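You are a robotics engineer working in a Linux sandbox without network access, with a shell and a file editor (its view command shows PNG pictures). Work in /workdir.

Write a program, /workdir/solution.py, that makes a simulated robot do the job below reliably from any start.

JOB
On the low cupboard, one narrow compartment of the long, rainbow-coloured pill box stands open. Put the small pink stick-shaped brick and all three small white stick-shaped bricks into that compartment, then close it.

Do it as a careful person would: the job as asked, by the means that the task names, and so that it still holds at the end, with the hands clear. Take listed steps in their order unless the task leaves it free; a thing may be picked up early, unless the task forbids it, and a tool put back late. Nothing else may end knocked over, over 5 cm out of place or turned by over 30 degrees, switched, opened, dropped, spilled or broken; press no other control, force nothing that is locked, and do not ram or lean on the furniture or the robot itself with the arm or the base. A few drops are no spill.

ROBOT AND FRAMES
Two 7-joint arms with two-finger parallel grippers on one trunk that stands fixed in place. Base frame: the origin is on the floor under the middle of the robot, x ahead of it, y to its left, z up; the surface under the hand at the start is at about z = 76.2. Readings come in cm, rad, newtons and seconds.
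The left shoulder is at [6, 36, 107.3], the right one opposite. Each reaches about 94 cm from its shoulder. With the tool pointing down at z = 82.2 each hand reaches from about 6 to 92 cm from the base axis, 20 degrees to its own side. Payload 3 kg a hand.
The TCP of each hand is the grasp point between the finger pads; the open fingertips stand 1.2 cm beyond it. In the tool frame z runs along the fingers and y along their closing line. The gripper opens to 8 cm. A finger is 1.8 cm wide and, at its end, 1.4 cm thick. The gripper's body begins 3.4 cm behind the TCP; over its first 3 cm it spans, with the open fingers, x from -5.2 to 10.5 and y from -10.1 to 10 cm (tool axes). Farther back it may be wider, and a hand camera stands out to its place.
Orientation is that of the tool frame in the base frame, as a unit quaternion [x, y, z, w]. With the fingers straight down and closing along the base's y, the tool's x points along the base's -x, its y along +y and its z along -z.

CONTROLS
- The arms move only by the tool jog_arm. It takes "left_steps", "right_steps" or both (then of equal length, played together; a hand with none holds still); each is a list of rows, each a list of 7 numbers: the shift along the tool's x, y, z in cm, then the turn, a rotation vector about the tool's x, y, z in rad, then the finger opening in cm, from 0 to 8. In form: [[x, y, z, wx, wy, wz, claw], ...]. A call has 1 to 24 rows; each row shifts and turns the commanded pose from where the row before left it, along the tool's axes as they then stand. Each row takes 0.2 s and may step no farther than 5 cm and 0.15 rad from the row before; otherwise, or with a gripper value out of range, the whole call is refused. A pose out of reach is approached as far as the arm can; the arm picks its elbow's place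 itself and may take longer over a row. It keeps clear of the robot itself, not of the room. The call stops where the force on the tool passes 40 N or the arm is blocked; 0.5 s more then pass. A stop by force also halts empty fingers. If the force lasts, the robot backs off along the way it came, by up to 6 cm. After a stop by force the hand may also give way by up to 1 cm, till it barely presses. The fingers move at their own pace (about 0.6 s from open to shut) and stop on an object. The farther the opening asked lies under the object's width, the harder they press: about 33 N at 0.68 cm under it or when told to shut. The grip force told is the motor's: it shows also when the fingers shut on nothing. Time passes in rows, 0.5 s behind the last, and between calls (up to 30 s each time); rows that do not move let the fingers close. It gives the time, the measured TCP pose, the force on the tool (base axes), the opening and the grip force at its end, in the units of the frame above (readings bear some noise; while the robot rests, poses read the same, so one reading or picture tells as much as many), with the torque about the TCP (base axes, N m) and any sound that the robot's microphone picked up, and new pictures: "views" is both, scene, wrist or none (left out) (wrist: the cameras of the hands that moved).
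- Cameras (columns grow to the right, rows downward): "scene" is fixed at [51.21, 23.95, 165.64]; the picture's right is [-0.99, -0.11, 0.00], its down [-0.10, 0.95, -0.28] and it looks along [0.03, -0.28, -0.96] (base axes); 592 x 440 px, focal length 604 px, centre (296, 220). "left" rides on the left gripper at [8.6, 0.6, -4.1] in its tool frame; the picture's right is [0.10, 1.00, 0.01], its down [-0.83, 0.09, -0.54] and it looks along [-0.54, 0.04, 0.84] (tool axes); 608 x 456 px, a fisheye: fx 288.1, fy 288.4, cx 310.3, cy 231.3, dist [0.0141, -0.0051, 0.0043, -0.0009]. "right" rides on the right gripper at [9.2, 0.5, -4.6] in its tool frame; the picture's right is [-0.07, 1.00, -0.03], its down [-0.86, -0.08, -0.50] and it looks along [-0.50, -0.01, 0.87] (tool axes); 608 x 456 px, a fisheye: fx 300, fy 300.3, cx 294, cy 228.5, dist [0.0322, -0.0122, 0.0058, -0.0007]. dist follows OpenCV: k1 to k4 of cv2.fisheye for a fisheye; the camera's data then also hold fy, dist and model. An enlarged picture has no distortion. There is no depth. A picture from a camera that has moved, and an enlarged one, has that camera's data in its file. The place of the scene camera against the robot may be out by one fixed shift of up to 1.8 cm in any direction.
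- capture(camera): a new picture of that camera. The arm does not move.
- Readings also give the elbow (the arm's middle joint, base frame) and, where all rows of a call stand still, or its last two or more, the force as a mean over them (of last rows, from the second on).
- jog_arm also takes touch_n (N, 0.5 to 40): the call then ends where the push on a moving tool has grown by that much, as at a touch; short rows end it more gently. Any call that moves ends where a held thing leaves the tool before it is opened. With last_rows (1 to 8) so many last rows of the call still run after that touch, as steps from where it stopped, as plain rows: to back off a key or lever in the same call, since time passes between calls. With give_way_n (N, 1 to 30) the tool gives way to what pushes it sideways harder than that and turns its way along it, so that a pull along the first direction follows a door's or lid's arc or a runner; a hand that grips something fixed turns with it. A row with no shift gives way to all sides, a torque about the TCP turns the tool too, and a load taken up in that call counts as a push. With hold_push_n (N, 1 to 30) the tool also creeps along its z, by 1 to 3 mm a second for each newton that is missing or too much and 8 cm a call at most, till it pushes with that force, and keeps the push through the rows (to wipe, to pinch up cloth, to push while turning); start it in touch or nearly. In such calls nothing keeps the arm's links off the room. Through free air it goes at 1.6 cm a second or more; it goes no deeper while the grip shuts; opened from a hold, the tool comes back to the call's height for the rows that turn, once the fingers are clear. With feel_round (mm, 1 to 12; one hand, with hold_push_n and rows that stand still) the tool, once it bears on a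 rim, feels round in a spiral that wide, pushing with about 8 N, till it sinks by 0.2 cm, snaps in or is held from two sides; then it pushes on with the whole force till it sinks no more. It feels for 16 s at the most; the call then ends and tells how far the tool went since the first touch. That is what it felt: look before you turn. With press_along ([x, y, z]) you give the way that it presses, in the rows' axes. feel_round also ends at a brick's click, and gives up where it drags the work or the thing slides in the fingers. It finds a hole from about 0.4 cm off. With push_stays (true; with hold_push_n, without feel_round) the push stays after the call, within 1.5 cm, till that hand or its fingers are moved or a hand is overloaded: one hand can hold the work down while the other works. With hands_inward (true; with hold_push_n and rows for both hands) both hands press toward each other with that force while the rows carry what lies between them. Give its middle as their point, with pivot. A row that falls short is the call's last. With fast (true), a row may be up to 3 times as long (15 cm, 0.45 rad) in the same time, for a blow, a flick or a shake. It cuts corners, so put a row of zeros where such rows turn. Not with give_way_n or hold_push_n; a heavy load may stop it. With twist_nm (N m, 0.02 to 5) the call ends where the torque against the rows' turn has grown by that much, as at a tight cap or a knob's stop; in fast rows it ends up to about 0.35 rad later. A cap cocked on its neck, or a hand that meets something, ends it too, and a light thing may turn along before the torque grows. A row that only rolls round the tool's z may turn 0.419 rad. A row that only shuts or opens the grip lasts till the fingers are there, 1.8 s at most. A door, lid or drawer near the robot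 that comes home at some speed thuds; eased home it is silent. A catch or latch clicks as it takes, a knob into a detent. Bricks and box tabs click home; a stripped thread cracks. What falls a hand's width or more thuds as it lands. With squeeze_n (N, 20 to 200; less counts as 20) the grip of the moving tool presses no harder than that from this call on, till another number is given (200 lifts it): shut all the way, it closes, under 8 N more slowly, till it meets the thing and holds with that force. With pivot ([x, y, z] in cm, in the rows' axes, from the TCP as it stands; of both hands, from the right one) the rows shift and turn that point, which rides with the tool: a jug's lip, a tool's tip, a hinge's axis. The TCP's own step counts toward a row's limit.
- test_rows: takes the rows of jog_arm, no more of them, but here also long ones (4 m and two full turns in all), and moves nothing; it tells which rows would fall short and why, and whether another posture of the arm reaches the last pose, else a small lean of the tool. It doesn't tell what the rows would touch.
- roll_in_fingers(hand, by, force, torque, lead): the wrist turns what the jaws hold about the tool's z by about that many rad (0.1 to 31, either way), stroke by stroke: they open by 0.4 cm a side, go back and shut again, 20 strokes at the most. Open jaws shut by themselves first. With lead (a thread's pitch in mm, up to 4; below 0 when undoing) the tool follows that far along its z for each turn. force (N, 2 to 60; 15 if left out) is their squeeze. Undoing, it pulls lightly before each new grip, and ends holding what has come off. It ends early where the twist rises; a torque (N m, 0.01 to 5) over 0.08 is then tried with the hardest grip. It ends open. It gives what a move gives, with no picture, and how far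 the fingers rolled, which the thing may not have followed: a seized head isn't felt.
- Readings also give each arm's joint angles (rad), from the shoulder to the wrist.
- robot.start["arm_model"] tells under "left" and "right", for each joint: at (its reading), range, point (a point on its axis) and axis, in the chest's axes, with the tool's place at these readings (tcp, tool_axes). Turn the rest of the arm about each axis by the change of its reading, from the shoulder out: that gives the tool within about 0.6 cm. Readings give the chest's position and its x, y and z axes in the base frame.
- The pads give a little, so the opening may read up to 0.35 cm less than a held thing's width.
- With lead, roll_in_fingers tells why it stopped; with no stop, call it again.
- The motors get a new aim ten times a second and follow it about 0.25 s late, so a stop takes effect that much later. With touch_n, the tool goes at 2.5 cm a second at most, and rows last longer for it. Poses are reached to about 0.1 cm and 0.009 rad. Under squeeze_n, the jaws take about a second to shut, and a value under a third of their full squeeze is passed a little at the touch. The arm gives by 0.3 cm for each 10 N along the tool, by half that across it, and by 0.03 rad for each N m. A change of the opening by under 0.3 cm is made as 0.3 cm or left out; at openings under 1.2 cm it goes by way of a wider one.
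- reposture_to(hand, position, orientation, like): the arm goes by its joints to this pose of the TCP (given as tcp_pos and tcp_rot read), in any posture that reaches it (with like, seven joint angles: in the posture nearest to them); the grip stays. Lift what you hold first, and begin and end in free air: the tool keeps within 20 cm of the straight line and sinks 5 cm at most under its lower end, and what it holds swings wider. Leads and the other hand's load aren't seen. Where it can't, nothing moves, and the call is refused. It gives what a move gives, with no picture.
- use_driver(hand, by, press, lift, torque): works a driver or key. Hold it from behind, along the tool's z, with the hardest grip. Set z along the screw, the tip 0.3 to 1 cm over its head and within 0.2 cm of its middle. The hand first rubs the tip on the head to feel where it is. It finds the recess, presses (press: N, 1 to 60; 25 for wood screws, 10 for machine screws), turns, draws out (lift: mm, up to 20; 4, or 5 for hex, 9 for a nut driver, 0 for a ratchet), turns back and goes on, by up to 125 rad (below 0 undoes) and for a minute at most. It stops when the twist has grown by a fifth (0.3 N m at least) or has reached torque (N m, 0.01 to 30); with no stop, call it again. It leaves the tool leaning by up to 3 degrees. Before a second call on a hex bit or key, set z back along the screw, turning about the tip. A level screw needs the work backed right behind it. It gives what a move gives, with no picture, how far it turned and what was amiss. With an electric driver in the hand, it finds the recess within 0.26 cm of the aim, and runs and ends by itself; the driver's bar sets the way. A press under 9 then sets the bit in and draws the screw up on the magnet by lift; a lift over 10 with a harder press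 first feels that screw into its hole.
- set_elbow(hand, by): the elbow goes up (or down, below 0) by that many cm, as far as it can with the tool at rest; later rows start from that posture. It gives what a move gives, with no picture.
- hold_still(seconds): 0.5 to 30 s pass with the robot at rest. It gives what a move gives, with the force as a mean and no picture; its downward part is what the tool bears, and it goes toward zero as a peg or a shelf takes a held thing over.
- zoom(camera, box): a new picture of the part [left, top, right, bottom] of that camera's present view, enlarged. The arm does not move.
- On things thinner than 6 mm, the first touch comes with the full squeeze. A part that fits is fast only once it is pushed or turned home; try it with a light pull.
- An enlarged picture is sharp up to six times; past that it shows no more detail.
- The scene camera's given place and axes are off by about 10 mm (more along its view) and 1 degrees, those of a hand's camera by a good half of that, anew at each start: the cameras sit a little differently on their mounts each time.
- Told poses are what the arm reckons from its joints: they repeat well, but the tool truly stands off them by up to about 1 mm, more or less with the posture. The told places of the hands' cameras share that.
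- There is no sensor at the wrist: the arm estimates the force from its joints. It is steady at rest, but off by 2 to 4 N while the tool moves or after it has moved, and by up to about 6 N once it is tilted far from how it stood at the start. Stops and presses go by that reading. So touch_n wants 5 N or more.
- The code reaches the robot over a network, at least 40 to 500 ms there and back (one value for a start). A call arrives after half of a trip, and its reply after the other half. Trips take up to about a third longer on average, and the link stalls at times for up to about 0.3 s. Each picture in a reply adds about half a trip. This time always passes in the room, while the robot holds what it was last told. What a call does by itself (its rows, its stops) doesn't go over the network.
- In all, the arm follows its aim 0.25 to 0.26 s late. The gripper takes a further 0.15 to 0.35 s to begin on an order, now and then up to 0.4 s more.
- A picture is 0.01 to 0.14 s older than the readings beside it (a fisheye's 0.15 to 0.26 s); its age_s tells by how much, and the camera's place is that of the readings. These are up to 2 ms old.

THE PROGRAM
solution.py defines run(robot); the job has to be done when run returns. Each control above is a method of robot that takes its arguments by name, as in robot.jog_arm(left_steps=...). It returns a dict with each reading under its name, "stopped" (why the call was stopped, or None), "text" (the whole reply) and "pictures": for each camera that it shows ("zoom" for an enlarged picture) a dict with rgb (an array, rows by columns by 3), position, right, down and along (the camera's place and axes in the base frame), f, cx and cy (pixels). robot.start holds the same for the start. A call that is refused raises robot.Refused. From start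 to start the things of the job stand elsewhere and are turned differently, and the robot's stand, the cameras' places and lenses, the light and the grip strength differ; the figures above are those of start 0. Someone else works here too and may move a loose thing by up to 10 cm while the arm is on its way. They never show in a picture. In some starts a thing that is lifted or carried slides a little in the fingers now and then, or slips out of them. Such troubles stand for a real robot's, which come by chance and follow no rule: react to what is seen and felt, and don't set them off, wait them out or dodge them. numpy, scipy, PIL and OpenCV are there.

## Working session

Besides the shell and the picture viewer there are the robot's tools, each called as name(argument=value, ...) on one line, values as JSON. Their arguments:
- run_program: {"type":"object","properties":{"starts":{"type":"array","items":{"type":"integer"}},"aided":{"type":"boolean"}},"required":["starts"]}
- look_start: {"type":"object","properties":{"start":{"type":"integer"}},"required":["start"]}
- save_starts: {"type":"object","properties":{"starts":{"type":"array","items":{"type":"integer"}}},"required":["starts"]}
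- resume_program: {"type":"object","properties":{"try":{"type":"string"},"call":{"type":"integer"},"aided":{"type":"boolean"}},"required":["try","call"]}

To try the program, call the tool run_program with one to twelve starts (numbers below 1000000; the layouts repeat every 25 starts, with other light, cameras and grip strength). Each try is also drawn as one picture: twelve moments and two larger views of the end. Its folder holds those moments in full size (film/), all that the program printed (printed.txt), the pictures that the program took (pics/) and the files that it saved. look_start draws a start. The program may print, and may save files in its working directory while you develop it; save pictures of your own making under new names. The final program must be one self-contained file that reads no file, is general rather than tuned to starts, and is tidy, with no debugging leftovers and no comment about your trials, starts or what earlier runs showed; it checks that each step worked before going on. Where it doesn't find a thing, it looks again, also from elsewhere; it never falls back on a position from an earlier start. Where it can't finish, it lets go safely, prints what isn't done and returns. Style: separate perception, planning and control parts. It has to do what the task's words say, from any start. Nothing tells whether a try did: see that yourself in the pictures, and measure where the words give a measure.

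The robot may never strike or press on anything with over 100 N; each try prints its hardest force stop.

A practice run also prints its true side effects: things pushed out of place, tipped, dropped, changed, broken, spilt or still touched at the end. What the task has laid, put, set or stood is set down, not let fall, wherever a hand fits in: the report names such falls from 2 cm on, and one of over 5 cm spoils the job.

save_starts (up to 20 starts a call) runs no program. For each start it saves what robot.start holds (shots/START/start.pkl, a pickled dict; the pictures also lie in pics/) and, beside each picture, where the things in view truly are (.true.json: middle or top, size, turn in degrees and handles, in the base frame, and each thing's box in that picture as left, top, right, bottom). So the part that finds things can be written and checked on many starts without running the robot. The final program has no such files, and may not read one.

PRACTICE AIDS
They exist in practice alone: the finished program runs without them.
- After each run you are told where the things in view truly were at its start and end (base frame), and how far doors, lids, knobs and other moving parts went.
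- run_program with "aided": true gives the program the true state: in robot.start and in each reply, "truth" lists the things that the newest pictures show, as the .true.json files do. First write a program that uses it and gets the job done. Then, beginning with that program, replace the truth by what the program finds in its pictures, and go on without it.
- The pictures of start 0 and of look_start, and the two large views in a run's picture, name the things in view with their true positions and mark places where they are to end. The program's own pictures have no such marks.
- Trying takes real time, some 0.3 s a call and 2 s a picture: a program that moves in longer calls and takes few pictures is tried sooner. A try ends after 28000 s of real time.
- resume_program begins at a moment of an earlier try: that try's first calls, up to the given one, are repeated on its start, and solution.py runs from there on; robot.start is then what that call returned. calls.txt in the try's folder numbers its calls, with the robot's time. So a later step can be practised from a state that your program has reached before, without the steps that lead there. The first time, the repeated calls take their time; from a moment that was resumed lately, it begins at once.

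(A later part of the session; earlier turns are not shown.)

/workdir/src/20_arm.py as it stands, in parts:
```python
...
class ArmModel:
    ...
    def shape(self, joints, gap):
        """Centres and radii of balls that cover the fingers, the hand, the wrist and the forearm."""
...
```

View /workdir/runs/021_start710/film.png

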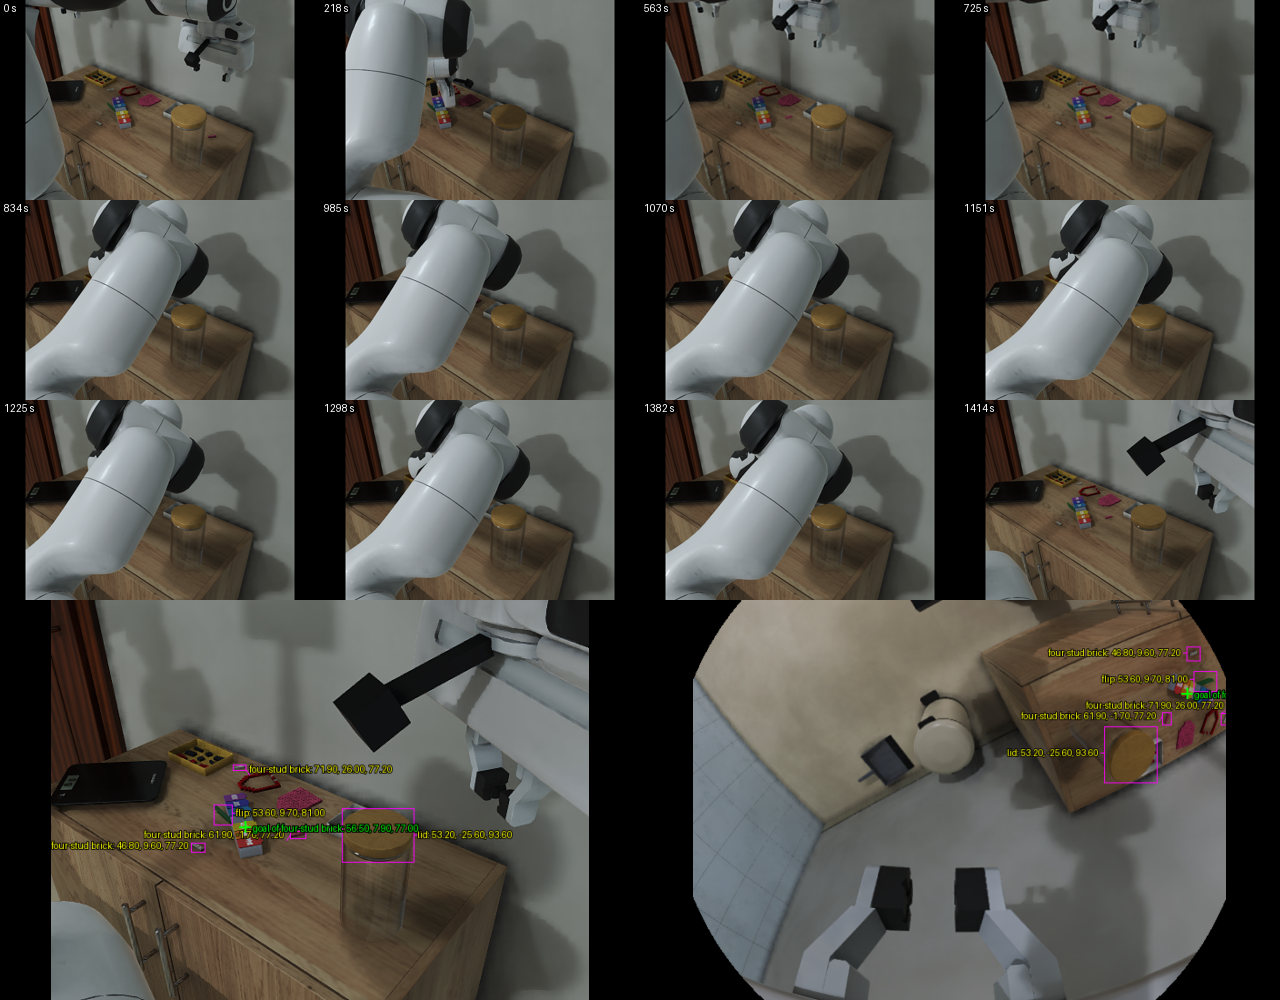

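```bash
cd /workdir && cat src/31_survey.py && ls runs/021_start710 && ls runs/021_start710/pics | head -80 && sed -n 1,110p runs/021_start710/calls.txt | cut -c1-140
```

```text
# ======================================================================================
# Control: keeping the scene up to date
# ======================================================================================

class Surveyor:
    """Aims the cameras from where they stand and enters what perception finds into the scene."""

    TILE = 11.5             # half the side of the patch of the top that one close-up covers

    def __init__(self, cameras):
        self.cameras = cameras
        self.scene = None
        self.first_views = []
        self.height_felt = False
        self.mirages = []   # frames at which a closer look has found no brick

    def tiles(self):
        return self.scene.top.to_base(lattice([-10.5, 10.5], [-33.75, -11.25, 11.25, 33.75], [0]))

    def close_box(self, name, guess, margin):
        corners = lattice([-9.3 - margin, 9.3 + margin], [-2.5 - margin, 2.2 + margin], [LID_TOP])
        return self.cameras.close_up(name, guess.to_base(corners))

    def find_box(self, views, height):
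        """The box and a close-up of it, from the camera that shows it best."""
        spotted = [(*spot_box(view, height), name) for name, view in views.items()]
        for guess, score, name in sorted(spotted, key=lambda found: 0.25 * (found[2] == "scene") - found[1]):
            if score > 0.3:
                view = self.close_box(name, guess, 2.5)
                box, quality = fit_box(view, spot_box(view, height)[0], self.height_felt)
                if quality > 0.35:
                    return box, view
        raise Setback("the pill box is not in sight")

    def overview(self, views):
        """Finds the box, its open compartment, the cupboard top and the jar from wide views."""
        box, view = self.find_box(views, self.scene.height if self.scene else NOMINAL_TOP)
        covers = [lid_cover(view, box, index) for index in range(len(LID_HUES))]
        covers = [1.0 if cover is None else cover for cover in covers]
        compartment = self.scene.compartment if self.scene and min(covers) > 0.3 else int(np.argmin(covers))
        all_views = [*views.values(), *self.first_views]
        self.first_views = self.first_views or all_views
        top = find_top(all_views, box)
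        jar, clearness = find_jar(views.values(), top)
        if clearness < 0.5:
            jar, clearness = find_jar(all_views, top)
        if clearness < 0.3:
            jar = self.scene.jar if self.scene else None
        self.scene = Scene(top, box, compartment, jar)

    def scan(self):
        """Finds the loose bricks and the clutter, tile by tile, with the nearer hand camera."""
        scene = self.scene
        grid = Grid(scene.top.origin - 52, scene.top.origin + 52, 0.2)
        bare, found = np.zeros(grid.xy.shape[:2], np.uint8), []
        outlooks = {hand: self.cameras.outlook(hand) for hand in HANDS}
        for centre in self.tiles():
            tile = Frame(centre, scene.top.yaw)
            corners = tile.to_base(lattice([-1, 1], [-1, 1], [0]) * (self.TILE + 2.5))
            able = [hand for hand in HANDS if outlooks[hand].sees(np.array([centre, *corners])).sum() > 1]
            if able:
                nearer = min(able, key=lambda hand: np.linalg.norm(outlooks[hand].position - centre))
                view = self.cameras.close_up(nearer, corners)
                wood = wood_around(view, centre, self.TILE, scene.edge_distance)
                bare |= bare_wood(view, grid, centre, wood)
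                found += self._bricks(view, tile, self.TILE + 1, wood, True)
        scene.bricks = distinct(self._doubted(found))
        scene.grid, scene.room = grid, free_room(bare, grid, scene)

    def _bricks(self, view, tile, radius, wood, on_wood):
        view = view.without(self.scene.box_corners()) if on_wood else view
        return [fit_brick(view, brick, wood) for brick in spot_bricks(view, tile, radius, wood, on_wood)
                if self.scene.edge_distance(brick.frame.origin) > -1]

    def _doubted(self, bricks):
        return [replace(brick, score=brick.score - 0.12 * sum(same_place(brick.frame, old) for old in self.mirages))
                for brick in bricks]

    def inspect(self, hand, centre):
        """The bricks that a near look finds around a place, on the wood or on top of other things."""
        scene, tile = self.scene, Frame(centre, self.scene.top.yaw)
        view = self.cameras.close_up(hand, tile.to_base(lattice([-1, 1], [-1, 1], [0]) * self.TILE))
        wood = wood_around(view, centre, self.TILE, scene.edge_distance)
        lying = distinct(self._doubted(self._bricks(view, tile, self.TILE, wood, True)))
        return lying or self.raised_bricks(view, tile, self.TILE)

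    def raised_bricks(self, view, tile, radius):
        """The bricks that lie on the box or on the clutter; those in the compartment are left out."""
        scene, found = self.scene, []
        wood = wood_around(view, tile.origin, radius, scene.edge_distance)
        for brick in self._bricks(view, tile.moved(UP * LID_TOP), radius, wood, False):
            beside = (np.abs(scene.box.to_local(brick.frame.origin)[:2]) - [9.2, 2.0]).max()
            if beside < 0:
                across = abs(scene.opening.to_local(brick.frame.origin)[0])
                like_print = abs(wrap(across, PITCH)) < 0.5 and abs(np.sin(brick.frame.yaw - scene.box.yaw)) < 0.3
                borne = across > LID_HALF_WIDTH + 0.2 and (brick.score > 0.75 or not like_print)
            else:
                borne = beside > 4 and scene.low_distance(at_height(brick.frame.origin, scene.height)[None])[0] < -1
            if borne:
                found.append(brick)
        return distinct(self._doubted(found), 0.5)

    def refit_brick(self, view, brick):
        """The brick as a close-up shows it, or None if it is no longer there."""
        wood = wood_around(view, brick.frame.origin, 5, self.scene.edge_distance)
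        found = distinct(self._bricks(view, brick.frame, 2.5, wood, self.scene.lies_on_top(brick.frame)))
        return min((other for other in found if other.colour == brick.colour), default=None,
                   key=lambda other: np.linalg.norm(other.frame.origin - brick.frame.origin))

    def refit_box(self, hand):
        """Measures the box with a camera near it. Gives that close-up, or None if the box has moved."""
        old, ends = self.scene.box, [[-3, 0, 0], [3, 0, 0]]
        view = self.close_box(hand, old, 0.5)
        self.scene.box, quality = fit_box(view, old, self.height_felt)
        if quality < 0.5:
            self.scene.box = old
            self.scene.box = self.find_box({name: self.cameras.wide(name) for name in CAMERAS}, self.scene.height)[0]
            return None
        return view if np.linalg.norm(self.scene.box.to_base(ends) - old.to_base(ends), axis=1).max() < 1.0 else None

    def correct_height(self, by):
        """Takes over the height of the cupboard top that the fingers have felt."""
        scene, shift = self.scene, UP * by
        scene.top, scene.box = scene.top.moved(shift), scene.box.moved(shift)
        scene.bricks = [replace(brick, frame=brick.frame.moved(shift)) for brick in scene.bricks]
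        self.height_felt = True


calls.txt
film
film.png
pics
printed.txt
solution.py
000_left.json
000_left.png
000_right.json
000_right.png
000_scene.json
000_scene.png
001_zoom.json
001_zoom.png
002_zoom.json
002_zoom.png
003_zoom.json
003_zoom.png
004_zoom.json
004_zoom.png
005_zoom.json
005_zoom.png
011_left.json
011_left.png
012_right.json
012_right.png
013_zoom.json
013_zoom.png
014_zoom.json
014_zoom.png
015_zoom.json
015_zoom.png
016_zoom.json
016_zoom.png
017_zoom.json
017_zoom.png
018_zoom.json
018_zoom.png
020_zoom.json
020_zoom.png
021_zoom.json
021_zoom.png
022_zoom.json
022_zoom.png
028_zoom.json
028_zoom.png
030_zoom.json
030_zoom.png
036_left.json
036_left.png
037_right.json
037_right.png
038_zoom.json
038_zoom.png
039_zoom.json
039_zoom.png
040_zoom.json
040_zoom.png
041_zoom.json
041_zoom.png
042_zoom.json
042_zoom.png
043_zoom.json
043_zoom.png
044_zoom.json
044_zoom.png
045_zoom.json
045_zoom.png
046_zoom.json
046_zoom.png
054_zoom.json
054_zoom.png
066_zoom.json
066_zoom.png
091_zoom.json
091_zoom.png
1002_zoom.json
1002_zoom.png
100_zoom.json
100_zoom.png
1012_zoom.json
1012_zoom.png
1013_left.json
1013_left.png
1014_right.json
1014_right.png
1 0.1 s zoom
2 0.2 s zoom
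3 0.4 s zoom
4 0.5 s zoom
5 0.9 s zoom
6 2.8 s jog_arm
7 4.0 s jog_arm
8 5.2 s jog_arm
9 7.0 s jog_arm
10 7.1 s capture
11 7.2 s capture
12 7.5 s zoom
13 8.2 s zoom
14 8.6 s zoom
15 8.9 s zoom
16 9.8 s zoom
17 10.2 s zoom
18 10.8 s zoom
19 11.8 s zoom
20 12.4 s zoom
21 18.8 s jog_arm
22 21.4 s jog_arm
23 25.6 s jog_arm
24 25.7 s zoom
25 26.7 s jog_arm
26 26.8 s zoom
27 31.1 s jog_arm
28 32.7 s jog_arm
29 37.3 s jog_arm
30 37.4 s capture
31 37.5 s capture
32 37.7 s zoom
33 38.5 s zoom
34 39.0 s zoom
35 39.3 s zoom
36 40.1 s zoom
37 40.4 s zoom
38 41.1 s zoom
39 42.0 s zoom
40 42.7 s zoom
41 49.1 s jog_arm
42 51.6 s jog_arm
43 56.9 s jog_arm
44 58.9 s jog_arm
45 59.0 s zoom
46 60.6 s jog_arm
47 66.0 s jog_arm
48 69.2 s jog_arm
49 70.3 s jog_arm
50 71.9 s jog_arm
51 73.0 s jog_arm
52 78.6 s jog_arm
53 82.0 s jog_arm
54 82.0 s zoom
55 83.8 s jog_arm
56 87.2 s jog_arm
57 87.9 s jog_arm
58 89.4 s jog_arm
59 90.2 s jog_arm
60 91.1 s jog_arm
61 92.5 s jog_arm
62 94.0 s reposture_to
63 100.5 s jog_arm
64 105.9 s jog_arm
65 109.1 s jog_arm
66 110.7 s reposture_to
67 111.9 s reposture_to
68 119.0 s jog_arm
69 124.4 s jog_arm
70 129.8 s jog_arm
71 130.7 s jog_arm
72 130.8 s zoom
73 132.8 s jog_arm
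74 137.3 s jog_arm
75 138.3 s jog_arm
76 139.9 s jog_arm
77 141.0 s jog_arm
78 145.7 s jog_arm
79 145.8 s zoom
80 146.0 s capture
81 146.1 s capture
82 146.2 s capture
83 146.5 s zoom
84 146.7 s zoom
85 148.0 s jog_arm
86 148.0 s zoom
87 148.2 s capture
88 148.3 s capture
89 148.4 s capture
90 148.7 s zoom
91 150.0 s jog_arm
92 150.0 s zoom
93 150.2 s capture
94 150.3 s capture
95 150.4 s capture
96 150.7 s zoom
97 152.0 s jog_arm
98 152.0 s zoom
99 152.2 s capture
100 152.3 s capture
101 152.4 s capture
102 152.7 s zoom
103 156.8 s jog_arm
104 158.4 s jog_arm
105 163.1 s jog_arm
106 163.8 s jog_arm
107 164.8 s jog_arm
108 165.9 s jog_arm
109 171.4 s jog_arm
110 174.0 s jog_arm
```

```bash
cd /workdir && cat dev/show.py dev/lib.py && ls runs/021_start710/pics | grep png | sort -n | sed -n 28,60p | tr '\n' ' ' && sed -n 1,130p src/12_things.py
```

```text
# show.py cols size run:call,call ... -> tmp/a.png
exec(open('/workdir/dev/lib.py').read())
cols,S=int(sys.argv[1]),int(sys.argv[2]); ims=[]
for a in sys.argv[3:]:
    d,ns=a.split(':'); r=Replay('/workdir/runs/'+d)
    for part in ns.split(','):
        lo,hi=(part.split('-')*2)[:2]
        for n in [n for n in r.files if int(lo)<=n<=int(hi)]:
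            im=cv2.imread(r.files[n]); k=S/max(im.shape[:2]); im=cv2.resize(im,None,fx=k,fy=k,interpolation=cv2.INTER_AREA)
            o=np.zeros((S,S,3),np.uint8); o[:im.shape[0],:im.shape[1]]=im[:S,:S]; cv2.putText(o,f'{d}:{n}',(3,14),0,0.5,(0,255,0),1); ims.append(o)
ims+=[ims[0]*0]*(-len(ims)%cols)
cv2.imwrite('/workdir/tmp/a.png',np.vstack([np.hstack(ims[i:i+cols]) for i in range(0,len(ims),cols)]))
import glob,pickle,json,sys,time,os
PADGEO=(-0.56,0.99,0.937,0.862)
for _f in sorted(glob.glob('/workdir/src/[0-8]*.py')): exec(compile(open(_f).read(),_f,'exec'))
np.set_printoptions(precision=2,suppress=True,linewidth=160)
class Fr:
    def __init__(s,st,h): s.position=np.array(st[h+'_tcp_pos']); s.axes=Rotation.from_quat(st[h+'_tcp_rot']).as_matrix()
    def to_base(s,p): return s.position+np.asarray(p)@s.axes.T
def start(s): return pickle.load(open(f'/workdir/shots/{s}/start.pkl','rb'))
def truth(s): return sum([json.load(open(f'/workdir/shots/{s}/pics/000_{c}.true.json'))['things'] for c in('scene','left','right')],[])
def fake_zoom(v,pts,n=608):
    l=(np.asarray(pts)-v.position)@v.axes.T; t=l[:,:2]/l[:,2:]; lo,hi=t.min(0),t.max(0); f=n/(hi-lo).max(); c=n/2-f*(lo+hi)/2
    u,w=np.meshgrid(np.arange(n),np.arange(n)); rays=np.dstack([(u-c[0]+.5)/f,(w-c[1]+.5)/f,u*0+1])@v.axes
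    return View(dict(rgb=read(v.rgb,v.project(v.position+rays)),position=v.position,right=v.axes[0],down=v.axes[1],along=v.axes[2],f=f,cx=c[0],cy=c[1]))
def hide_fingers(v,P,gap=8):
    for s in(-1,1):
        v.hide(P.to_base(lattice([-1.1,1.1],[s*(gap/2-.2),s*(gap/2+1.7)],[-0.8,1.4])))
        v.hide(P.to_base(np.r_[lattice([-1.2,1.2],[s*(gap/2+.5),s*(gap/2+1.8)],[-0.4]),lattice([-1.2,1.2],[s*(gap/2+.5),s*(gap/2+3)],[-3.4])]))
class Done(BaseException): pass
class Replay:
    class Refused(Exception): pass
    def __init__(s,d,stop=10**9):
        s.d=d; s.rec=pickle.load(open(d+'/rec.pkl','rb')); s.start=s.rec[0][2]; s.n=0; s.stop=stop
        fs=sorted(glob.glob(d+'/pics/*.png'),key=lambda f:int(os.path.basename(f).split('_')[0]))[3:]
        s.files=dict(zip([n for n,x in enumerate(s.rec) if n and isinstance(x[2],dict) and x[2]['pictures']],fs))
    def reply(s,n):
        r=dict(s.rec[n][2])
        r['pictures']={k:dict(p,rgb=cv2.imread(s.files[n])[...,::-1].copy()) for k,p in r['pictures'].items()}
        return r
    def state(s,n):
        while 'left_tcp_pos' not in s.rec[n][2]: n-=1
        return s.rec[n][2]
    def __getattr__(s,name):
        def call(**k):
            s.n+=1
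            if s.n>=len(s.rec) or s.n>s.stop or s.rec[s.n][0]!=name: raise Done(f'at {s.n} {name}')
            return s.reply(s.n)
        return call
def replay(d,stop=10**9):
    r=Replay(d,stop); j=Job(r)
    try: j.carry_out()
    except Done as e: print('replay ended',e)
    return j,r
042_zoom.png 043_zoom.png 044_zoom.png 045_zoom.png 046_zoom.png 054_zoom.png 066_zoom.png 091_zoom.png 100_zoom.png 101_left.png 102_right.png 103_scene.png 104_zoom.png 105_zoom.png 107_zoom.png 108_left.png 109_right.png 110_scene.png 111_zoom.png 113_zoom.png 114_left.png 115_right.png 116_scene.png 117_zoom.png 119_zoom.png 120_left.png 121_right.png 122_scene.png 123_zoom.png 137_left.png 138_right.png 139_zoom.png 140_zoom.png # ======================================================================================
# Perception: colours
# ======================================================================================

def chroma(rgb):
    """Colour apart from brightness: the logarithms of red over green and of blue over green."""
    level = np.log(np.asarray(rgb, np.float32) + 3)
    return level[..., ::2] - level[..., 1:2]


def ramp(value, low, high):
    return np.clip((value - low) / (high - low), 0, 1).astype(np.float32)


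def lid_likeness(rgb):
    """For each lid, how much each pixel has that lid's colour."""
    hue, saturation, value = np.moveaxis(cv2.cvtColor(rgb / 255, cv2.COLOR_RGB2HSV), -1, 0)
    maps = []
    for lid_hue in LID_HUES:
        warm = lid_hue < 90
        vivid = ramp(saturation, 0.6, 0.8) if warm else ramp(saturation, 0.25, 0.5)
        near = np.exp(-0.5 * (wrap(hue - lid_hue, 360) / (11 if warm else 19)) ** 2)
        maps.append((vivid * near * ramp(value, 0.06, 0.12)).astype(np.float32))
    return maps


def likeness(rgb, colour, tolerance):
    """1 where a pixel has the given colour at any brightness, falling to 0 at the tolerance."""
    def shares(values):
        return (values + 2) / (values + 2).sum(axis=-1, keepdims=True)
    return ramp(np.linalg.norm(shares(rgb) - shares(colour), axis=-1), tolerance, 0.2 * tolerance)


def wood_chroma(rgb):
    """The commonest wood-like colour among some pixels."""
    rgb = rgb.reshape(-1, 3)
    rgb = rgb[::len(rgb) // 5000 + 1]
    values = chroma(rgb[(rgb.max(axis=1) > 25) & (rgb.max(axis=1) < 254)])
    values = values[(np.abs(values - [0.35, -0.5]) < [0.33, 0.4]).all(axis=1)]
    if len(values) < 10:
        return np.array([0.35, -0.5])
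    seeds = values[::len(values) // 100 + 1]
    near = np.linalg.norm(values - seeds[:, None], axis=2) < 0.1
    return np.median(values[near[near.sum(axis=1).argmax()]], axis=0)


def wood_around(view, centre, radius, edge_distance=None):
    """The colour of the wood around a place; only inside the top's edge, if that is known."""
    offsets = np.linspace(-radius, radius, 50)
    points = centre + lattice(offsets, offsets, [0])
    if edge_distance:
        points = points[edge_distance(points) > 0]
    return wood_chroma(read(view.rgb, view.project(points))[view.sees(points)])


def woodness(tint):
    """How much a colour, given relative to the cupboard's, is the cupboard's."""
    paler, other = tint @ [-0.5, 0.87], tint @ [0.87, 0.5]
    return np.exp(-0.5 * ((paler / 0.13) ** 2 + (other / 0.07) ** 2)).astype(np.float32)


# ======================================================================================
# Perception: the pill box, the cupboard top and the jar
# ======================================================================================

@dataclass(frozen=True)
class Frame:
    """A level frame on the cupboard top."""
    origin: np.ndarray
    yaw: float
    scale: float = 1.0

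    def to_base(self, points):
        return self.origin + self.scale * np.asarray(points, float) @ turned(self.yaw).T

    def to_local(self, points):
        return (np.asarray(points, float) - self.origin) @ turned(self.yaw) / self.scale

    def moved(self, shift):
        return replace(self, origin=self.origin + shift)


def lid_x(index):
    return (index - len(LID_HUES) // 2) * PITCH


def spot_box(view, height):
    """The best match for the row of coloured lids in a wide picture, and how good it is (0 to 1)."""
    grid = Grid((10, -100), (115, 100), 0.4)
    rgb, seen = grid.picture(view, height + LID_TOP)
    maps = [cv2.GaussianBlur(np.sqrt(found) * seen, (0, 0), 1.2) for found in lid_likeness(rgb)]
    cool = sum(np.sqrt(cv2.blur(found, (25, 25)) + 1e-6) for found in maps[3:])
    near = np.array(np.unravel_index(cool.argmax(), cool.shape))[::-1]
    centres = near + lattice(np.arange(-28, 29), np.arange(-28, 29))
    best = (-1.0, None)
    for yaw in np.radians(np.arange(0, 360, 4)):
        scores = sum(read(found, centres + (turned(yaw) @ [lid_x(i), y, 0])[:2] / grid.step)
                     for i, found in enumerate(maps) for y in (-1.4, 1.4)) / (2 * len(maps) - 2)
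        if scores.max() > best[0]:
            best = scores.max(), Frame(at_height(grid.place(centres[scores.argmax()]), height), yaw)
    return best[1], best[0]


def lid_pixels(view, box, index, front=-1.85, back=1.85):
    points = box.to_base(lattice(lid_x(index) + np.linspace(-0.9, 0.9, 12),
                                 np.linspace(front, back, 16), [LID_TOP]))
    return read(view.rgb, view.project(points))[view.sees(points)]


def lid_cover(view, box, index):
    """How much of the front of a compartment shows its lid's colour; None if it is out of sight."""
    pixels = lid_pixels(view, box, index, back=-1.0)
    return None if len(pixels) < 60 else float(np.mean(lid_likeness(pixels[None])[index] > 0.15))


def prism_edges(sides, middle, low, high, eye):
    """The outline that an upright prism shows to an eye: a side's foot if it is seen, else its top."""
    edges = []
    for start, end in np.asarray(sides, float):
        outward = (end - start)[::-1] * [1, -1]
        outward *= np.sign(outward @ (start - middle))
        height = low if outward @ (eye[:2] - start) > 0 else high
        edges.append(at_height([start, end, middle], height))
    return np.array(edges)


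def fit_box(view, guess, height_known, reach=1.2):
    """Fits the outlines of the shut lids in a close-up. Gives the box and how well it fits."""
    smooth = cv2.GaussianBlur(view.rgb, (0, 0), 1.0)
    eye = guess.to_local(view.position)
```

```bash
cd /workdir && sed -n 130,165p src/12_things.py && cat src/10_view.py | sed -n 1,80p && cat > dev/montage.py <<'E'
import sys,cv2,numpy as np,glob
cols,S=int(sys.argv[1]),int(sys.argv[2]); ims=[]
for a in sys.argv[3:]:
    d,ns=a.split(':')
    for n in ns.split(','):
        f=glob.glob(f'/workdir/runs/{d}/pics/{int(n):03d}_*.png')[0]
        im=cv2.imread(f); k=S/max(im.shape[:2]); im=cv2.resize(im,None,fx=k,fy=k,interpolation=cv2.INTER_AREA)
        o=np.zeros((S,S,3),np.uint8); o[:im.shape[0],:im.shape[1]]=im[:S,:S]; cv2.putText(o,f'{d}:{n}',(3,14),0,0.5,(0,255,0),1); ims.append(o)
ims+=[ims[0]*0]*(-len(ims)%cols)
cv2.imwrite('/workdir/tmp/a.png',np.vstack([np.hstack(ims[i:i+cols]) for i in range(0,len(ims),cols)]))
E
python dev/montage.py 3 480 021_start710:66,91,100,101,104,105
```

```text
    eye = guess.to_local(view.position)
    edges, images = [], []
    for index in range(len(LID_HUES)):
        pixels = lid_pixels(view, guess, index)
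        own = pixels[lid_likeness(pixels[None])[index][0] > 0.15] if len(pixels) else []
        if len(own) < 60 or (lid_cover(view, guess, index) or 0) < 0.3:
            continue
        x, half = lid_x(index), LID_HALF_WIDTH
        back, tab = [(x - 0.9, LID_BACK), (x + 0.9, LID_BACK)], [(x - 0.5, TAB_FRONT), (x + 0.5, TAB_FRONT)]
        flanks = [[(x + side, -1.7), (x + side, 1.7)] for side in (-half, half)]
        outline = [*prism_edges([back], (x, 0), RIM_HEIGHT + 0.05, LID_TOP, eye),
                   *prism_edges([tab, *flanks], (x, 0), LID_TOP - 0.14, LID_TOP, eye)]
        outline = [edge for edge in outline if view.sees(guess.to_base(edge[:2])).all()]
        edges += outline
        images += [likeness(smooth, np.median(own, axis=0), 0.2)] * len(outline)
    if len(edges) < 10:
        return guess, 0.0

    def box(params):
        return Frame(params[:3], *params[3:])

    pixels_per_cm = view.pixels_per_cm(guess.to_base([0, 0, LID_TOP]))
    spread = [3, 3, 0.002, 0.3, 0.02] if height_known else [3, 3, 1, 0.3, 0.0002]
    reaches = np.maximum(np.array([reach, 0.6 * reach, 0.4, 0.25, 0.15, 0.15]) * pixels_per_cm, 3.5)
    params, quality = fit_edges(lambda p: view.project(box(p).to_base(edges)), images,
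                                [*guess.origin, guess.yaw, guess.scale], spread, reaches, 0.25, 6)
    return box(params), quality


def find_top(views, box):
    """The cupboard top's frame, with x toward the wall, from the outline of the wood around the box."""
    grid = Grid(box.origin - 90, box.origin + 90, 0.5)
    wood, weight = 0.0, 1e-3
    for view in views:
        rgb, seen = grid.picture(view, box.origin[2])
        tint = chroma(cv2.GaussianBlur(rgb, (0, 0), 0.7)) - wood_around(view, box.origin, 15)
# ======================================================================================
# Perception: cameras
# ======================================================================================

class View:
    """A picture together with the camera that took it."""

    def __init__(self, picture, position=None, axes=None):
        self.rgb = np.asarray(picture["rgb"], np.float32)
        self.position = np.array(picture["position"] if position is None else position, float)
        told = [picture["right"], picture["down"], picture["along"]]
        self.axes = np.array(told if axes is None else axes, float)
        self.focal = np.array([picture["f"], picture.get("fy", picture["f"])])
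        self.centre = np.array([picture["cx"], picture["cy"]]) - 0.5
        self.dist = picture["dist"] if picture.get("model") == "fisheye" else None
        self.size = np.array(self.rgb.shape[1::-1])
        self.usable = np.ones(self.rgb.shape[:2], np.uint8)

    def project(self, points):
        """Pixels of base-frame points; those behind the camera land far outside."""
        local = (np.asarray(points, float) - self.position) @ self.axes.T
        if self.dist is None:
            gain = 1.0 / np.maximum(local[..., 2], 1e-3)
        else:
            radius = np.maximum(np.hypot(local[..., 0], local[..., 1]), 1e-9)
            angle = np.arctan2(radius, local[..., 2])
            bend = 1 + sum(k * angle ** (2 * i + 2) for i, k in enumerate(self.dist))
            gain = np.where(angle < FISHEYE_LIMIT, angle * bend, 50.0) / radius
        return np.clip(self.centre + self.focal * local[..., :2] * gain[..., None], -2e4, 2e4)

    def pixels_per_cm(self, point):
        return self.focal[0] / max((point - self.position) @ self.axes[2], 1.0)

    def blurred(self, by, point):
        """The view with its grain smoothed away over so many cm at a point."""
        smooth = copy.copy(self)
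        smooth.rgb = cv2.GaussianBlur(self.rgb, (0, 0), max(by * self.pixels_per_cm(point), 0.8))
        return smooth

    def sees(self, points):
        return read(self.usable, self.project(points), cv2.INTER_NEAREST) > 0

    def without(self, corners):
        """The view with the part that a convex body covers marked as not usable."""
        masked, pixels = copy.copy(self), self.project(corners)
        pixels = pixels[np.abs(pixels).max(axis=1) < 5000]
        if len(pixels) > 2:
            masked.usable = cv2.fillConvexPoly(self.usable.copy(), cv2.convexHull(pixels.astype(np.int32)), 0)
        return masked


def read(image, pixels, interpolation=cv2.INTER_LINEAR):
    """Values of an image at an array of pixels; zero outside it."""
    pixels = np.asarray(pixels, np.float32)
    count = pixels.size // 2
    table = np.resize(pixels, (count // 256 + 1, 256, 2))
    values = cv2.remap(image, table, None, interpolation).reshape(-1, *image.shape[2:])
    return values[:count].reshape(pixels.shape[:-1] + image.shape[2:])


class Grid:
    """A level raster in the base frame: its columns run along x and its rows along y."""

    def __init__(self, low, high, step):
        self.low, self.step = np.array(low[:2], float), step
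        x, y = np.meshgrid(np.arange(low[0], high[0], step), np.arange(low[1], high[1], step))
        self.xy = np.dstack([x, y])

    def cells(self, xy):
        return (np.asarray(xy)[..., :2] - self.low) / self.step

    def place(self, cells):
        return self.low + np.asarray(cells) * self.step

    def picture(self, view, height):
        """A view redrawn as seen from straight above, and where it holds anything."""
        pixels = view.project(at_height(self.xy, height))
        return read(view.rgb, pixels), read(view.usable, pixels, cv2.INTER_NEAREST) > 0
```

View /workdir/tmp/a.png

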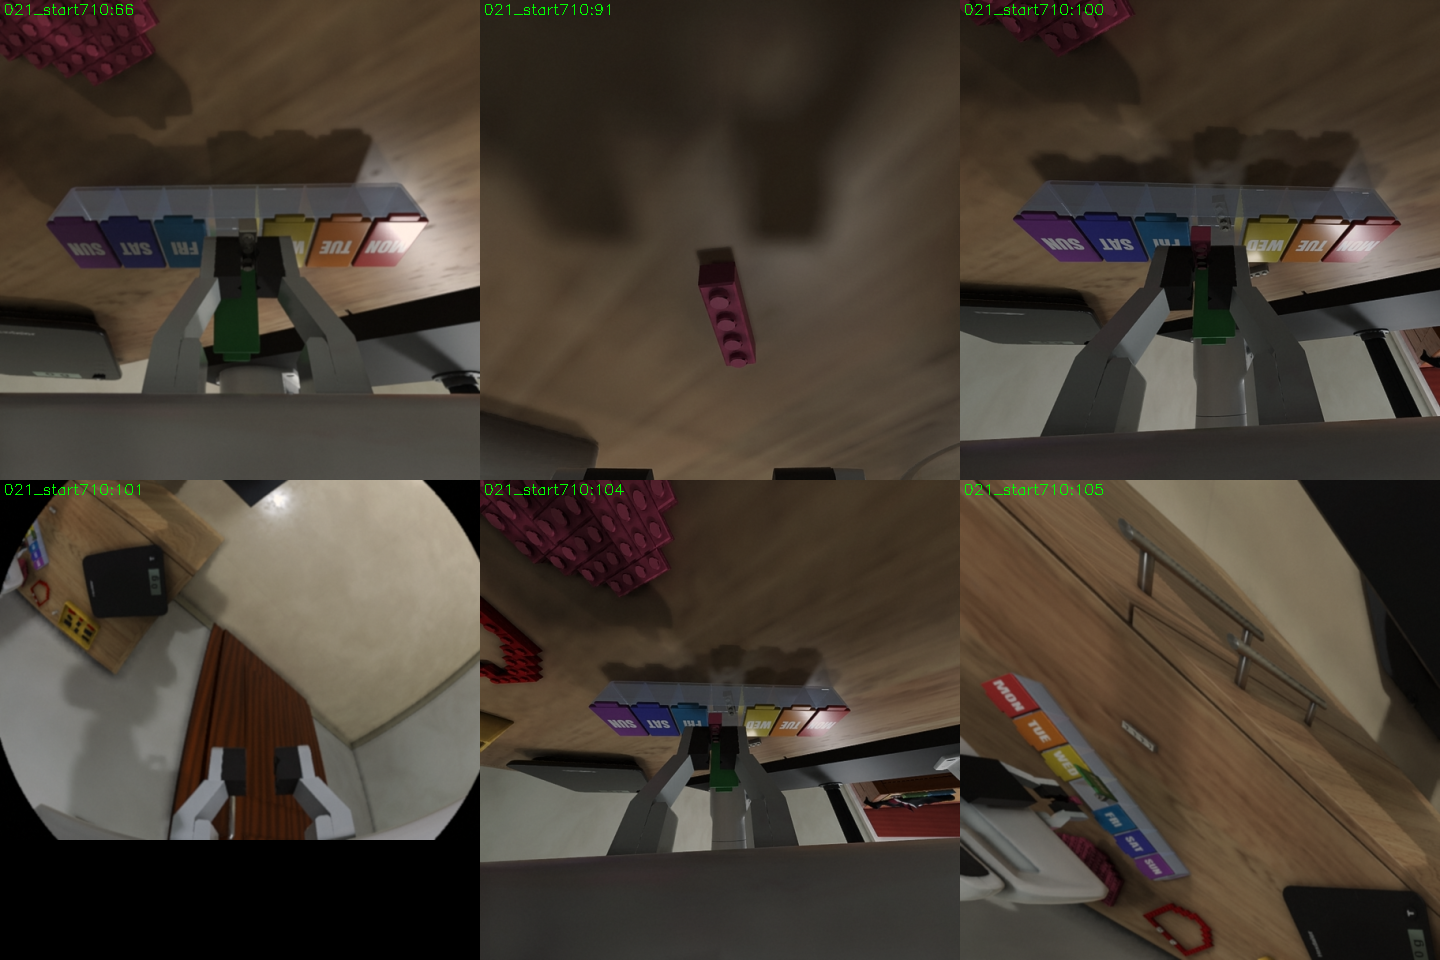

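```bash
cd /workdir && cat src/40_job.py
```

```text
# ======================================================================================
# Control: getting about
# ======================================================================================

class Pilot:
    """Takes the hands about the scene on planned paths, one at a time."""

    def __init__(self, arms, surveyor):
        self.arms, self.surveyor = arms, surveyor

    @property
    def planner(self):
        return Planner(self.arms, self.surveyor.scene)

    def try_to_go(self, hand, goal, claw, carrying=False, onward=()):
        """Takes a hand to a pose with this opening, if a clear path leads there. Tells whether one did."""
        way = self.planner.route(hand, goal, self.arms.gap(hand) if carrying else claw, carrying, onward)
        if way:
            self.arms.set_claw(hand, claw)
            self.arms.move(hand, way, pace=0.5 if carrying else 0.7)
        return bool(way)

    def go(self, hand, goals, carrying=False, short_of=lambda goal: goal):
        """Takes a hand to, or short of, the first of some poses that a clear path leads to. Gives that pose."""
        no_path = []
        for goal in goals:
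            if len(no_path) < 12 and all(path_length(goal.values - values) > 5 for values in no_path):
                if self.try_to_go(hand, short_of(goal), self.arms.claw[hand], carrying, [goal]):
                    return goal
                no_path.append(goal.values)
        raise Setback(f"there is no clear path for the {hand} hand")

    def make_way(self, hand):
        """Parks every hand but this one."""
        for other in HANDS:
            if other != hand and self.arms.busy in (None, other):
                self.go(other, self.planner.parking(other))
                self.unwind(other)
        self.arms.busy = hand

    def unwind(self, hand):
        """If an arm's posture has wandered, lifts its hand into free air and brings the posture back."""
        if np.abs(self.planner.wandering(hand)).max() > 0.3:
            aim = self.arms.aim[hand]
            lift = self.surveyor.scene.height + Planner.OVER_LID + 1 - aim.position[2]
            if lift <= 0 or self.try_to_go(hand, aim.moved(UP * lift), self.arms.claw[hand]):
                for _ in range(6):
                    posture = self.planner.easier_posture(hand)
                    if posture is None:
                        break
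                    self.arms.reposture(hand, posture)

    def rise(self, hand):
        """Lifts the fingertips straight up to the height at which they travel."""
        aim = self.arms.aim[hand]
        lift = self.surveyor.scene.height + Planner.HOVER + tip_depth(aim.lean) - aim.position[2]
        if lift > 0.2:
            self.arms.shift(hand, UP * lift)

    def settle(self, hand, pose, doubt):
        """Lowers the fingers onto what should be under a pose. Tells how much higher they touch."""
        self.arms.move(hand, [replace(pose, position=at_height(pose.position, self.arms.aim[hand].position[2])),
                              pose.moved(UP * doubt)], pace=0.2, touch_n=12)
        height = self.arms.touch_down(hand, doubt + max(doubt, 1.0))
        if height is None:
            raise Setback("the fingers found nothing under them")
        return height + tip_depth(pose.lean) - pose.position[2]


# ======================================================================================
# Control: the job
# ======================================================================================

class Job:
    """Carries the job out step by step; after a setback it looks again and goes on."""

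    MOST_ROUNDS = 18
    SLOTS = (-0.55, 0.55)   # places across the compartment; the bricks go in two layers

    def __init__(self, robot):
        self.mishaps = (Setback, robot.Refused)
        self.arms = Arms(robot)
        self.cameras = Cameras(robot, self.arms)
        self.surveyor = Surveyor(self.cameras)
        self.pilot = Pilot(self.arms, self.surveyor)
        self.grip = None    # on the brick that is held
        self.stowed = []    # colours of the bricks in the compartment
        self.slipped = []   # bricks, each at the place where it left the fingers
        self.tried = []     # poses of the grips that were begun and have not taken a brick
        self.shut = False

    @property
    def scene(self):
        return self.surveyor.scene

    @property
    def planner(self):
        return self.pilot.planner

    def wanted(self, beside=()):
        """The colours of the bricks that are neither in the compartment nor among the given ones."""
        known = self.stowed + [brick.colour for brick in beside]
        return [colour for colour, count in WANTED.items() for _ in range(count - known.count(colour))]

    def carry_out(self):
        for _ in range(self.MOST_ROUNDS):
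            try:
                if not self.work():
                    break
            except self.mishaps as mishap:
                print(f"Looking again: {mishap}")
        self.withdraw()

    def work(self):
        """Looks at the scene and does what it calls for. Tells whether another look is needed."""
        if not self.scene:
            self.get_bearings()
        self.back_off()
        self.survey()
        if self.scene.bricks or not self.wanted() and not self.shut_lid():
            for _ in range(3 * len(self.scene.bricks)):
                if self.scene.bricks:
                    self.stow()
            return True
        return False

    def back_off(self):
        """Gets the fingers clear of the things and sets down what they hold."""
        if self.arms.busy:
            self.pilot.rise(self.arms.busy)
        if self.holding():
            self.set_down()

    def withdraw(self):
        """Leaves both hands empty and away from the things."""
        with contextlib.suppress(*self.mishaps):
            self.back_off()
        with contextlib.suppress(*self.mishaps):
            if self.holding():
                self.let_go(self.grip.gap)
            if self.scene:
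                self.pilot.make_way(None)

    def report(self):
        if self.shut:
            return "The four bricks are in the compartment and its lid is shut."
        left = [f"a {colour} brick is not in the compartment" for colour in self.wanted()]
        return "Not done: " + "; ".join([*left, "the lid is not shut."])

    # ---- Looking

    def get_bearings(self):
        """Calibrates the hand cameras and finds the cupboard, from farther back if need be."""
        poor = HANDS
        for look, step in ((self.cameras.outlook, 1), (self.cameras.wide, 1), (self.cameras.wide, -2)):
            poor = [hand for hand in poor if self.cameras.calibrate(hand) < 0.7]
            with contextlib.suppress(Setback):
                self.surveyor.overview({name: look(name) for name in CAMERAS})
            for hand in HANDS:
                self.arms.shift(hand, step * np.array([-4, 0, 7]), pace=0.7)
            if self.scene and not poor:
                return
        if not self.scene:
            raise Setback("the pill box is not in sight")

    def survey(self):
        """Looks over the whole top, and more closely if a brick is wanted and none is in sight."""
        first = self.arms.busy or HANDS[int(self.scene.top.origin[1] < 0)]
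        self.arms.busy = None
        for hand in (first, other_hand(first)):
            self.pilot.go(hand, self.planner.lookouts(hand))
            self.arms.set_claw(hand, FULL_GAP)
            self.pilot.unwind(hand)
        self.surveyor.overview({hand: self.cameras.wide(hand) for hand in HANDS})
        self.surveyor.scan()
        self.scene.bricks = self.credible(self.scene.bricks)
        if self.wanted() and not self.scene.bricks:
            self.search()

    def credible(self, bricks):
        """As many of the clearest bricks as are wanted, and any other that is beyond doubt."""
        kept = []
        for brick in bricks:
            if brick.colour in self.wanted(kept) or brick.score > 0.8:
                kept.append(brick)
        return kept

    def search(self):
        """Looks down on one place after another till a wanted brick shows."""
        scene = self.scene
        by_box = scene.box.to_base(lattice([0], [-7, 0, 7], [0]))
        for place in [*(brick.frame.origin for brick in self.slipped[-1:]), *by_box, *self.surveyor.tiles()]:
            hand, poses = self.planner.viewpoints(place)
            if poses:
                self.pilot.make_way(hand)
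                self.pilot.go(hand, poses)
                scene.bricks = self.credible(self.surveyor.inspect(hand, place))
                if scene.bricks:
                    return
        for brick in self.slipped:
            over_compartment = (np.abs(scene.opening.to_local(brick.frame.origin)[:2]) < [2.5, 3.5]).all()
            if over_compartment and brick.colour in self.wanted():
                print(f"A {brick.colour} brick that slipped over the compartment is nowhere outside it.")
                self.stowed.append(brick.colour)

    # ---- Bricks

    def stow(self):
        """Takes the handiest brick to the compartment, or to a free spot if it needs another grip."""
        self.take()
        hand, brick = self.grip.hand, self.grip.brick
        if self.grip.direct:
            self.put_in()
            self.stowed.append(brick.colour)
        else:
            self.scene.bricks.append(replace(brick, frame=self.set_down()))
        self.pilot.unwind(hand)

    def hover(self, bricks):
        """Brings a hand over one of some bricks, in the best grip that it can get to."""
        no_path = []
        for grip in self.planner.grips(bricks, self.tried):
            if len(no_path) < 16 and all(path_length(other.pose.values - grip.pose.values) > 4
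                                         for other in no_path if other.hand == grip.hand):
                self.pilot.make_way(grip.hand)
                self.tried.append(grip.pose)
                claw = max(grip.gap, 4 * (grip.pose.lean > 0.55))       # a raised camera looks between the fingers
                if self.pilot.try_to_go(grip.hand, Planner.above(grip.pose), claw, onward=[grip.pose]):
                    return grip
                self.tried.pop()
                no_path.append(grip)
        raise Setback("no hand can get at a brick")

    def aim(self):
        """Hovers over a brick till a close-up shows it in place. Gives the grip and that close-up."""
        bricks = self.scene.bricks
        for _ in range(4):
            grip = self.hover(bricks)
            brick = grip.brick
            view = self.cameras.close_up(grip.hand, brick.frame.origin + lattice([-3.5, 3.5], [-3.5, 3.5], [0]))
            seen = self.surveyor.refit_brick(view, brick)
            if not seen:
                self.surveyor.mirages.append(brick.frame)
                break
            self.scene.bricks.remove(brick)
            pose = carried(grip.pose, brick.frame, seen.frame)
            if self.planner.still_fits(grip, pose):
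                return replace(grip, pose=pose, brick=seen), view
            self.tried.pop()
            bricks = [seen]
            self.scene.bricks.append(seen)
        raise Setback(f"a {brick.colour} brick is not where it was seen")

    def take(self):
        """Feels for the top beside a brick, grips the brick just above it and lifts it."""
        arms, surveyor = self.arms, self.surveyor
        grip, view = self.aim()
        hand, pose, brick = grip.hand, grip.pose, grip.brick
        on_top = self.scene.lies_on_top(brick.frame)
        arms.set_claw(hand, grip.gap)
        higher = self.pilot.settle(hand, pose, 0.9 if surveyor.height_felt else 1.7)
        if surveyor.height_felt and higher > 0.2:
            raise Setback(f"a finger came down on something beside a {brick.colour} brick")
        if abs(higher) > 0.05:
            level = surveyor.refit_brick(view, replace(brick, frame=brick.frame.moved(UP * higher))) or brick
            pose = carried(pose, brick.frame, level.frame)
        arms.move(hand, [arms.aim[hand].moved(UP * 0.15), pose.moved(UP * (higher + 0.15))], pace=0.1)
        straight = arms.set_claw(hand, 0.0) < BRICK_WIDTH + 0.15
        if arms.gap(hand) < EMPTY_GAP:
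            raise Setback(f"the fingers missed a {brick.colour} brick")
        self.grip = replace(grip, skew=0.0 if straight else grip.skew, direct=grip.direct and straight)
        self.tried.pop()
        if on_top:
            surveyor.correct_height(higher)
        self.pilot.rise(hand)

    def holding(self):
        """Whether the fingers are still on the brick; notes the place if it has just left them."""
        if self.grip and self.arms.gap(self.grip.hand) < EMPTY_GAP:
            place = Frame(at_height(self.arms.position(self.grip.hand), self.scene.height), 0.0)
            self.slipped.append(replace(self.grip.brick, frame=place))
            self.grip = None
        return self.grip is not None

    def check_hold(self):
        if not self.holding():
            raise Setback("a brick has slipped out of the fingers")

    def let_go(self, gap):
        self.check_hold()
        hand, self.grip = self.grip.hand, None
        self.arms.set_claw(hand, gap)
        self.pilot.rise(hand)

    def set_down(self):
        """Sets the held brick down on a free spot. Gives its frame there."""
        grip = self.grip
        pose = self.pilot.go(grip.hand, self.planner.relays(grip), carrying=True, short_of=Planner.above)
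        self.pilot.settle(grip.hand, pose, 0.9)
        self.arms.shift(grip.hand, UP * 0.15)
        self.let_go(grip.gap)
        return Frame(at_height(pose.position, self.scene.height), pose.yaw + grip.skew)

    def put_in(self):
        """Carries the held brick to the compartment, lowers it as far as the fingers fit and lets go."""
        hand, lean, across = self.grip.hand, self.grip.pose.lean, self.SLOTS[len(self.stowed) % 2]
        for _ in range(4):
            box, drops = self.scene.box, self.planner.drops(hand, lean, across)
            drop = self.pilot.go(hand, drops, carrying=True, short_of=self.planner.before_box)
            self.check_hold()
            if self.surveyor.refit_box(hand):
                break
        else:
            raise Setback("the pill box is never seen twice in the same place")
        if abs(self.pilot.settle(hand, carried(drop, box, self.scene.box), 0.6)) > 0.35:
            raise Setback("the brick does not go down into the compartment")
        self.arms.shift(hand, UP * 0.12)
        self.let_go(RELEASE_GAP)
        self.arms.move(hand, [self.planner.before_box(drop)], pace=0.3)

    # ---- The lid

    def shut_lid(self):
        """Swings the lid down with shut fingers, unless a brick lies on the box. Tells whether it did."""
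        arms, scene = self.arms, self.scene
        options = [(cost, hand, stroke) for hand in HANDS for stroke, cost in self.planner.lid_strokes(hand)]
        for _, hand, stroke in sorted(options, key=lambda option: option[0]):
            self.pilot.make_way(hand)
            if self.pilot.try_to_go(hand, self.planner.over_lid(stroke[0]), 0.0, onward=stroke):
                break
        else:
            raise Setback("no hand can get behind the lid")
        view = self.surveyor.refit_box(hand)
        if not view:
            raise Setback("the pill box has moved")
        scene.bricks = self.credible(self.surveyor.raised_bricks(view, scene.box, 10))
        if not scene.bricks:
            stroke = self.planner.lid_stroke(stroke[0].yaw, stroke[0].lean)
            arms.move(hand, stroke[:1])
            arms.move(hand, stroke[1:2], pace=0.2, touch_n=8)
            arms.move(hand, stroke[2:], pace=0.2, touch_n=20)
            self.press_lid(hand)
        return self.shut

    def press_lid(self, hand):
        """Presses the lid home, and checks by touch and by sight that it lies flush."""
        arms, scene, aim = self.arms, self.scene, self.arms.aim[hand]
        arms.shift(hand, UP * 1.5)
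        pose = pinch_pose(scene.opening.to_base([0, -1.2, LID_TOP]), aim.yaw, aim.lean)
        self.pilot.settle(hand, pose, 0.9)
        for force in (10, 20):
            arms.touch_down(hand, 1.2, force)
            higher = arms.position(hand)[2] - pose.position[2]
            if higher < 0.2:
                break
        arms.shift(hand, UP * 4)
        view = self.surveyor.close_box(hand, scene.box, 0.5)
        if higher > 0.3 or (lid_cover(view, scene.box, scene.compartment) or 0) < 0.5:
            raise Setback("the lid is not shut")
        self.shut = True
```

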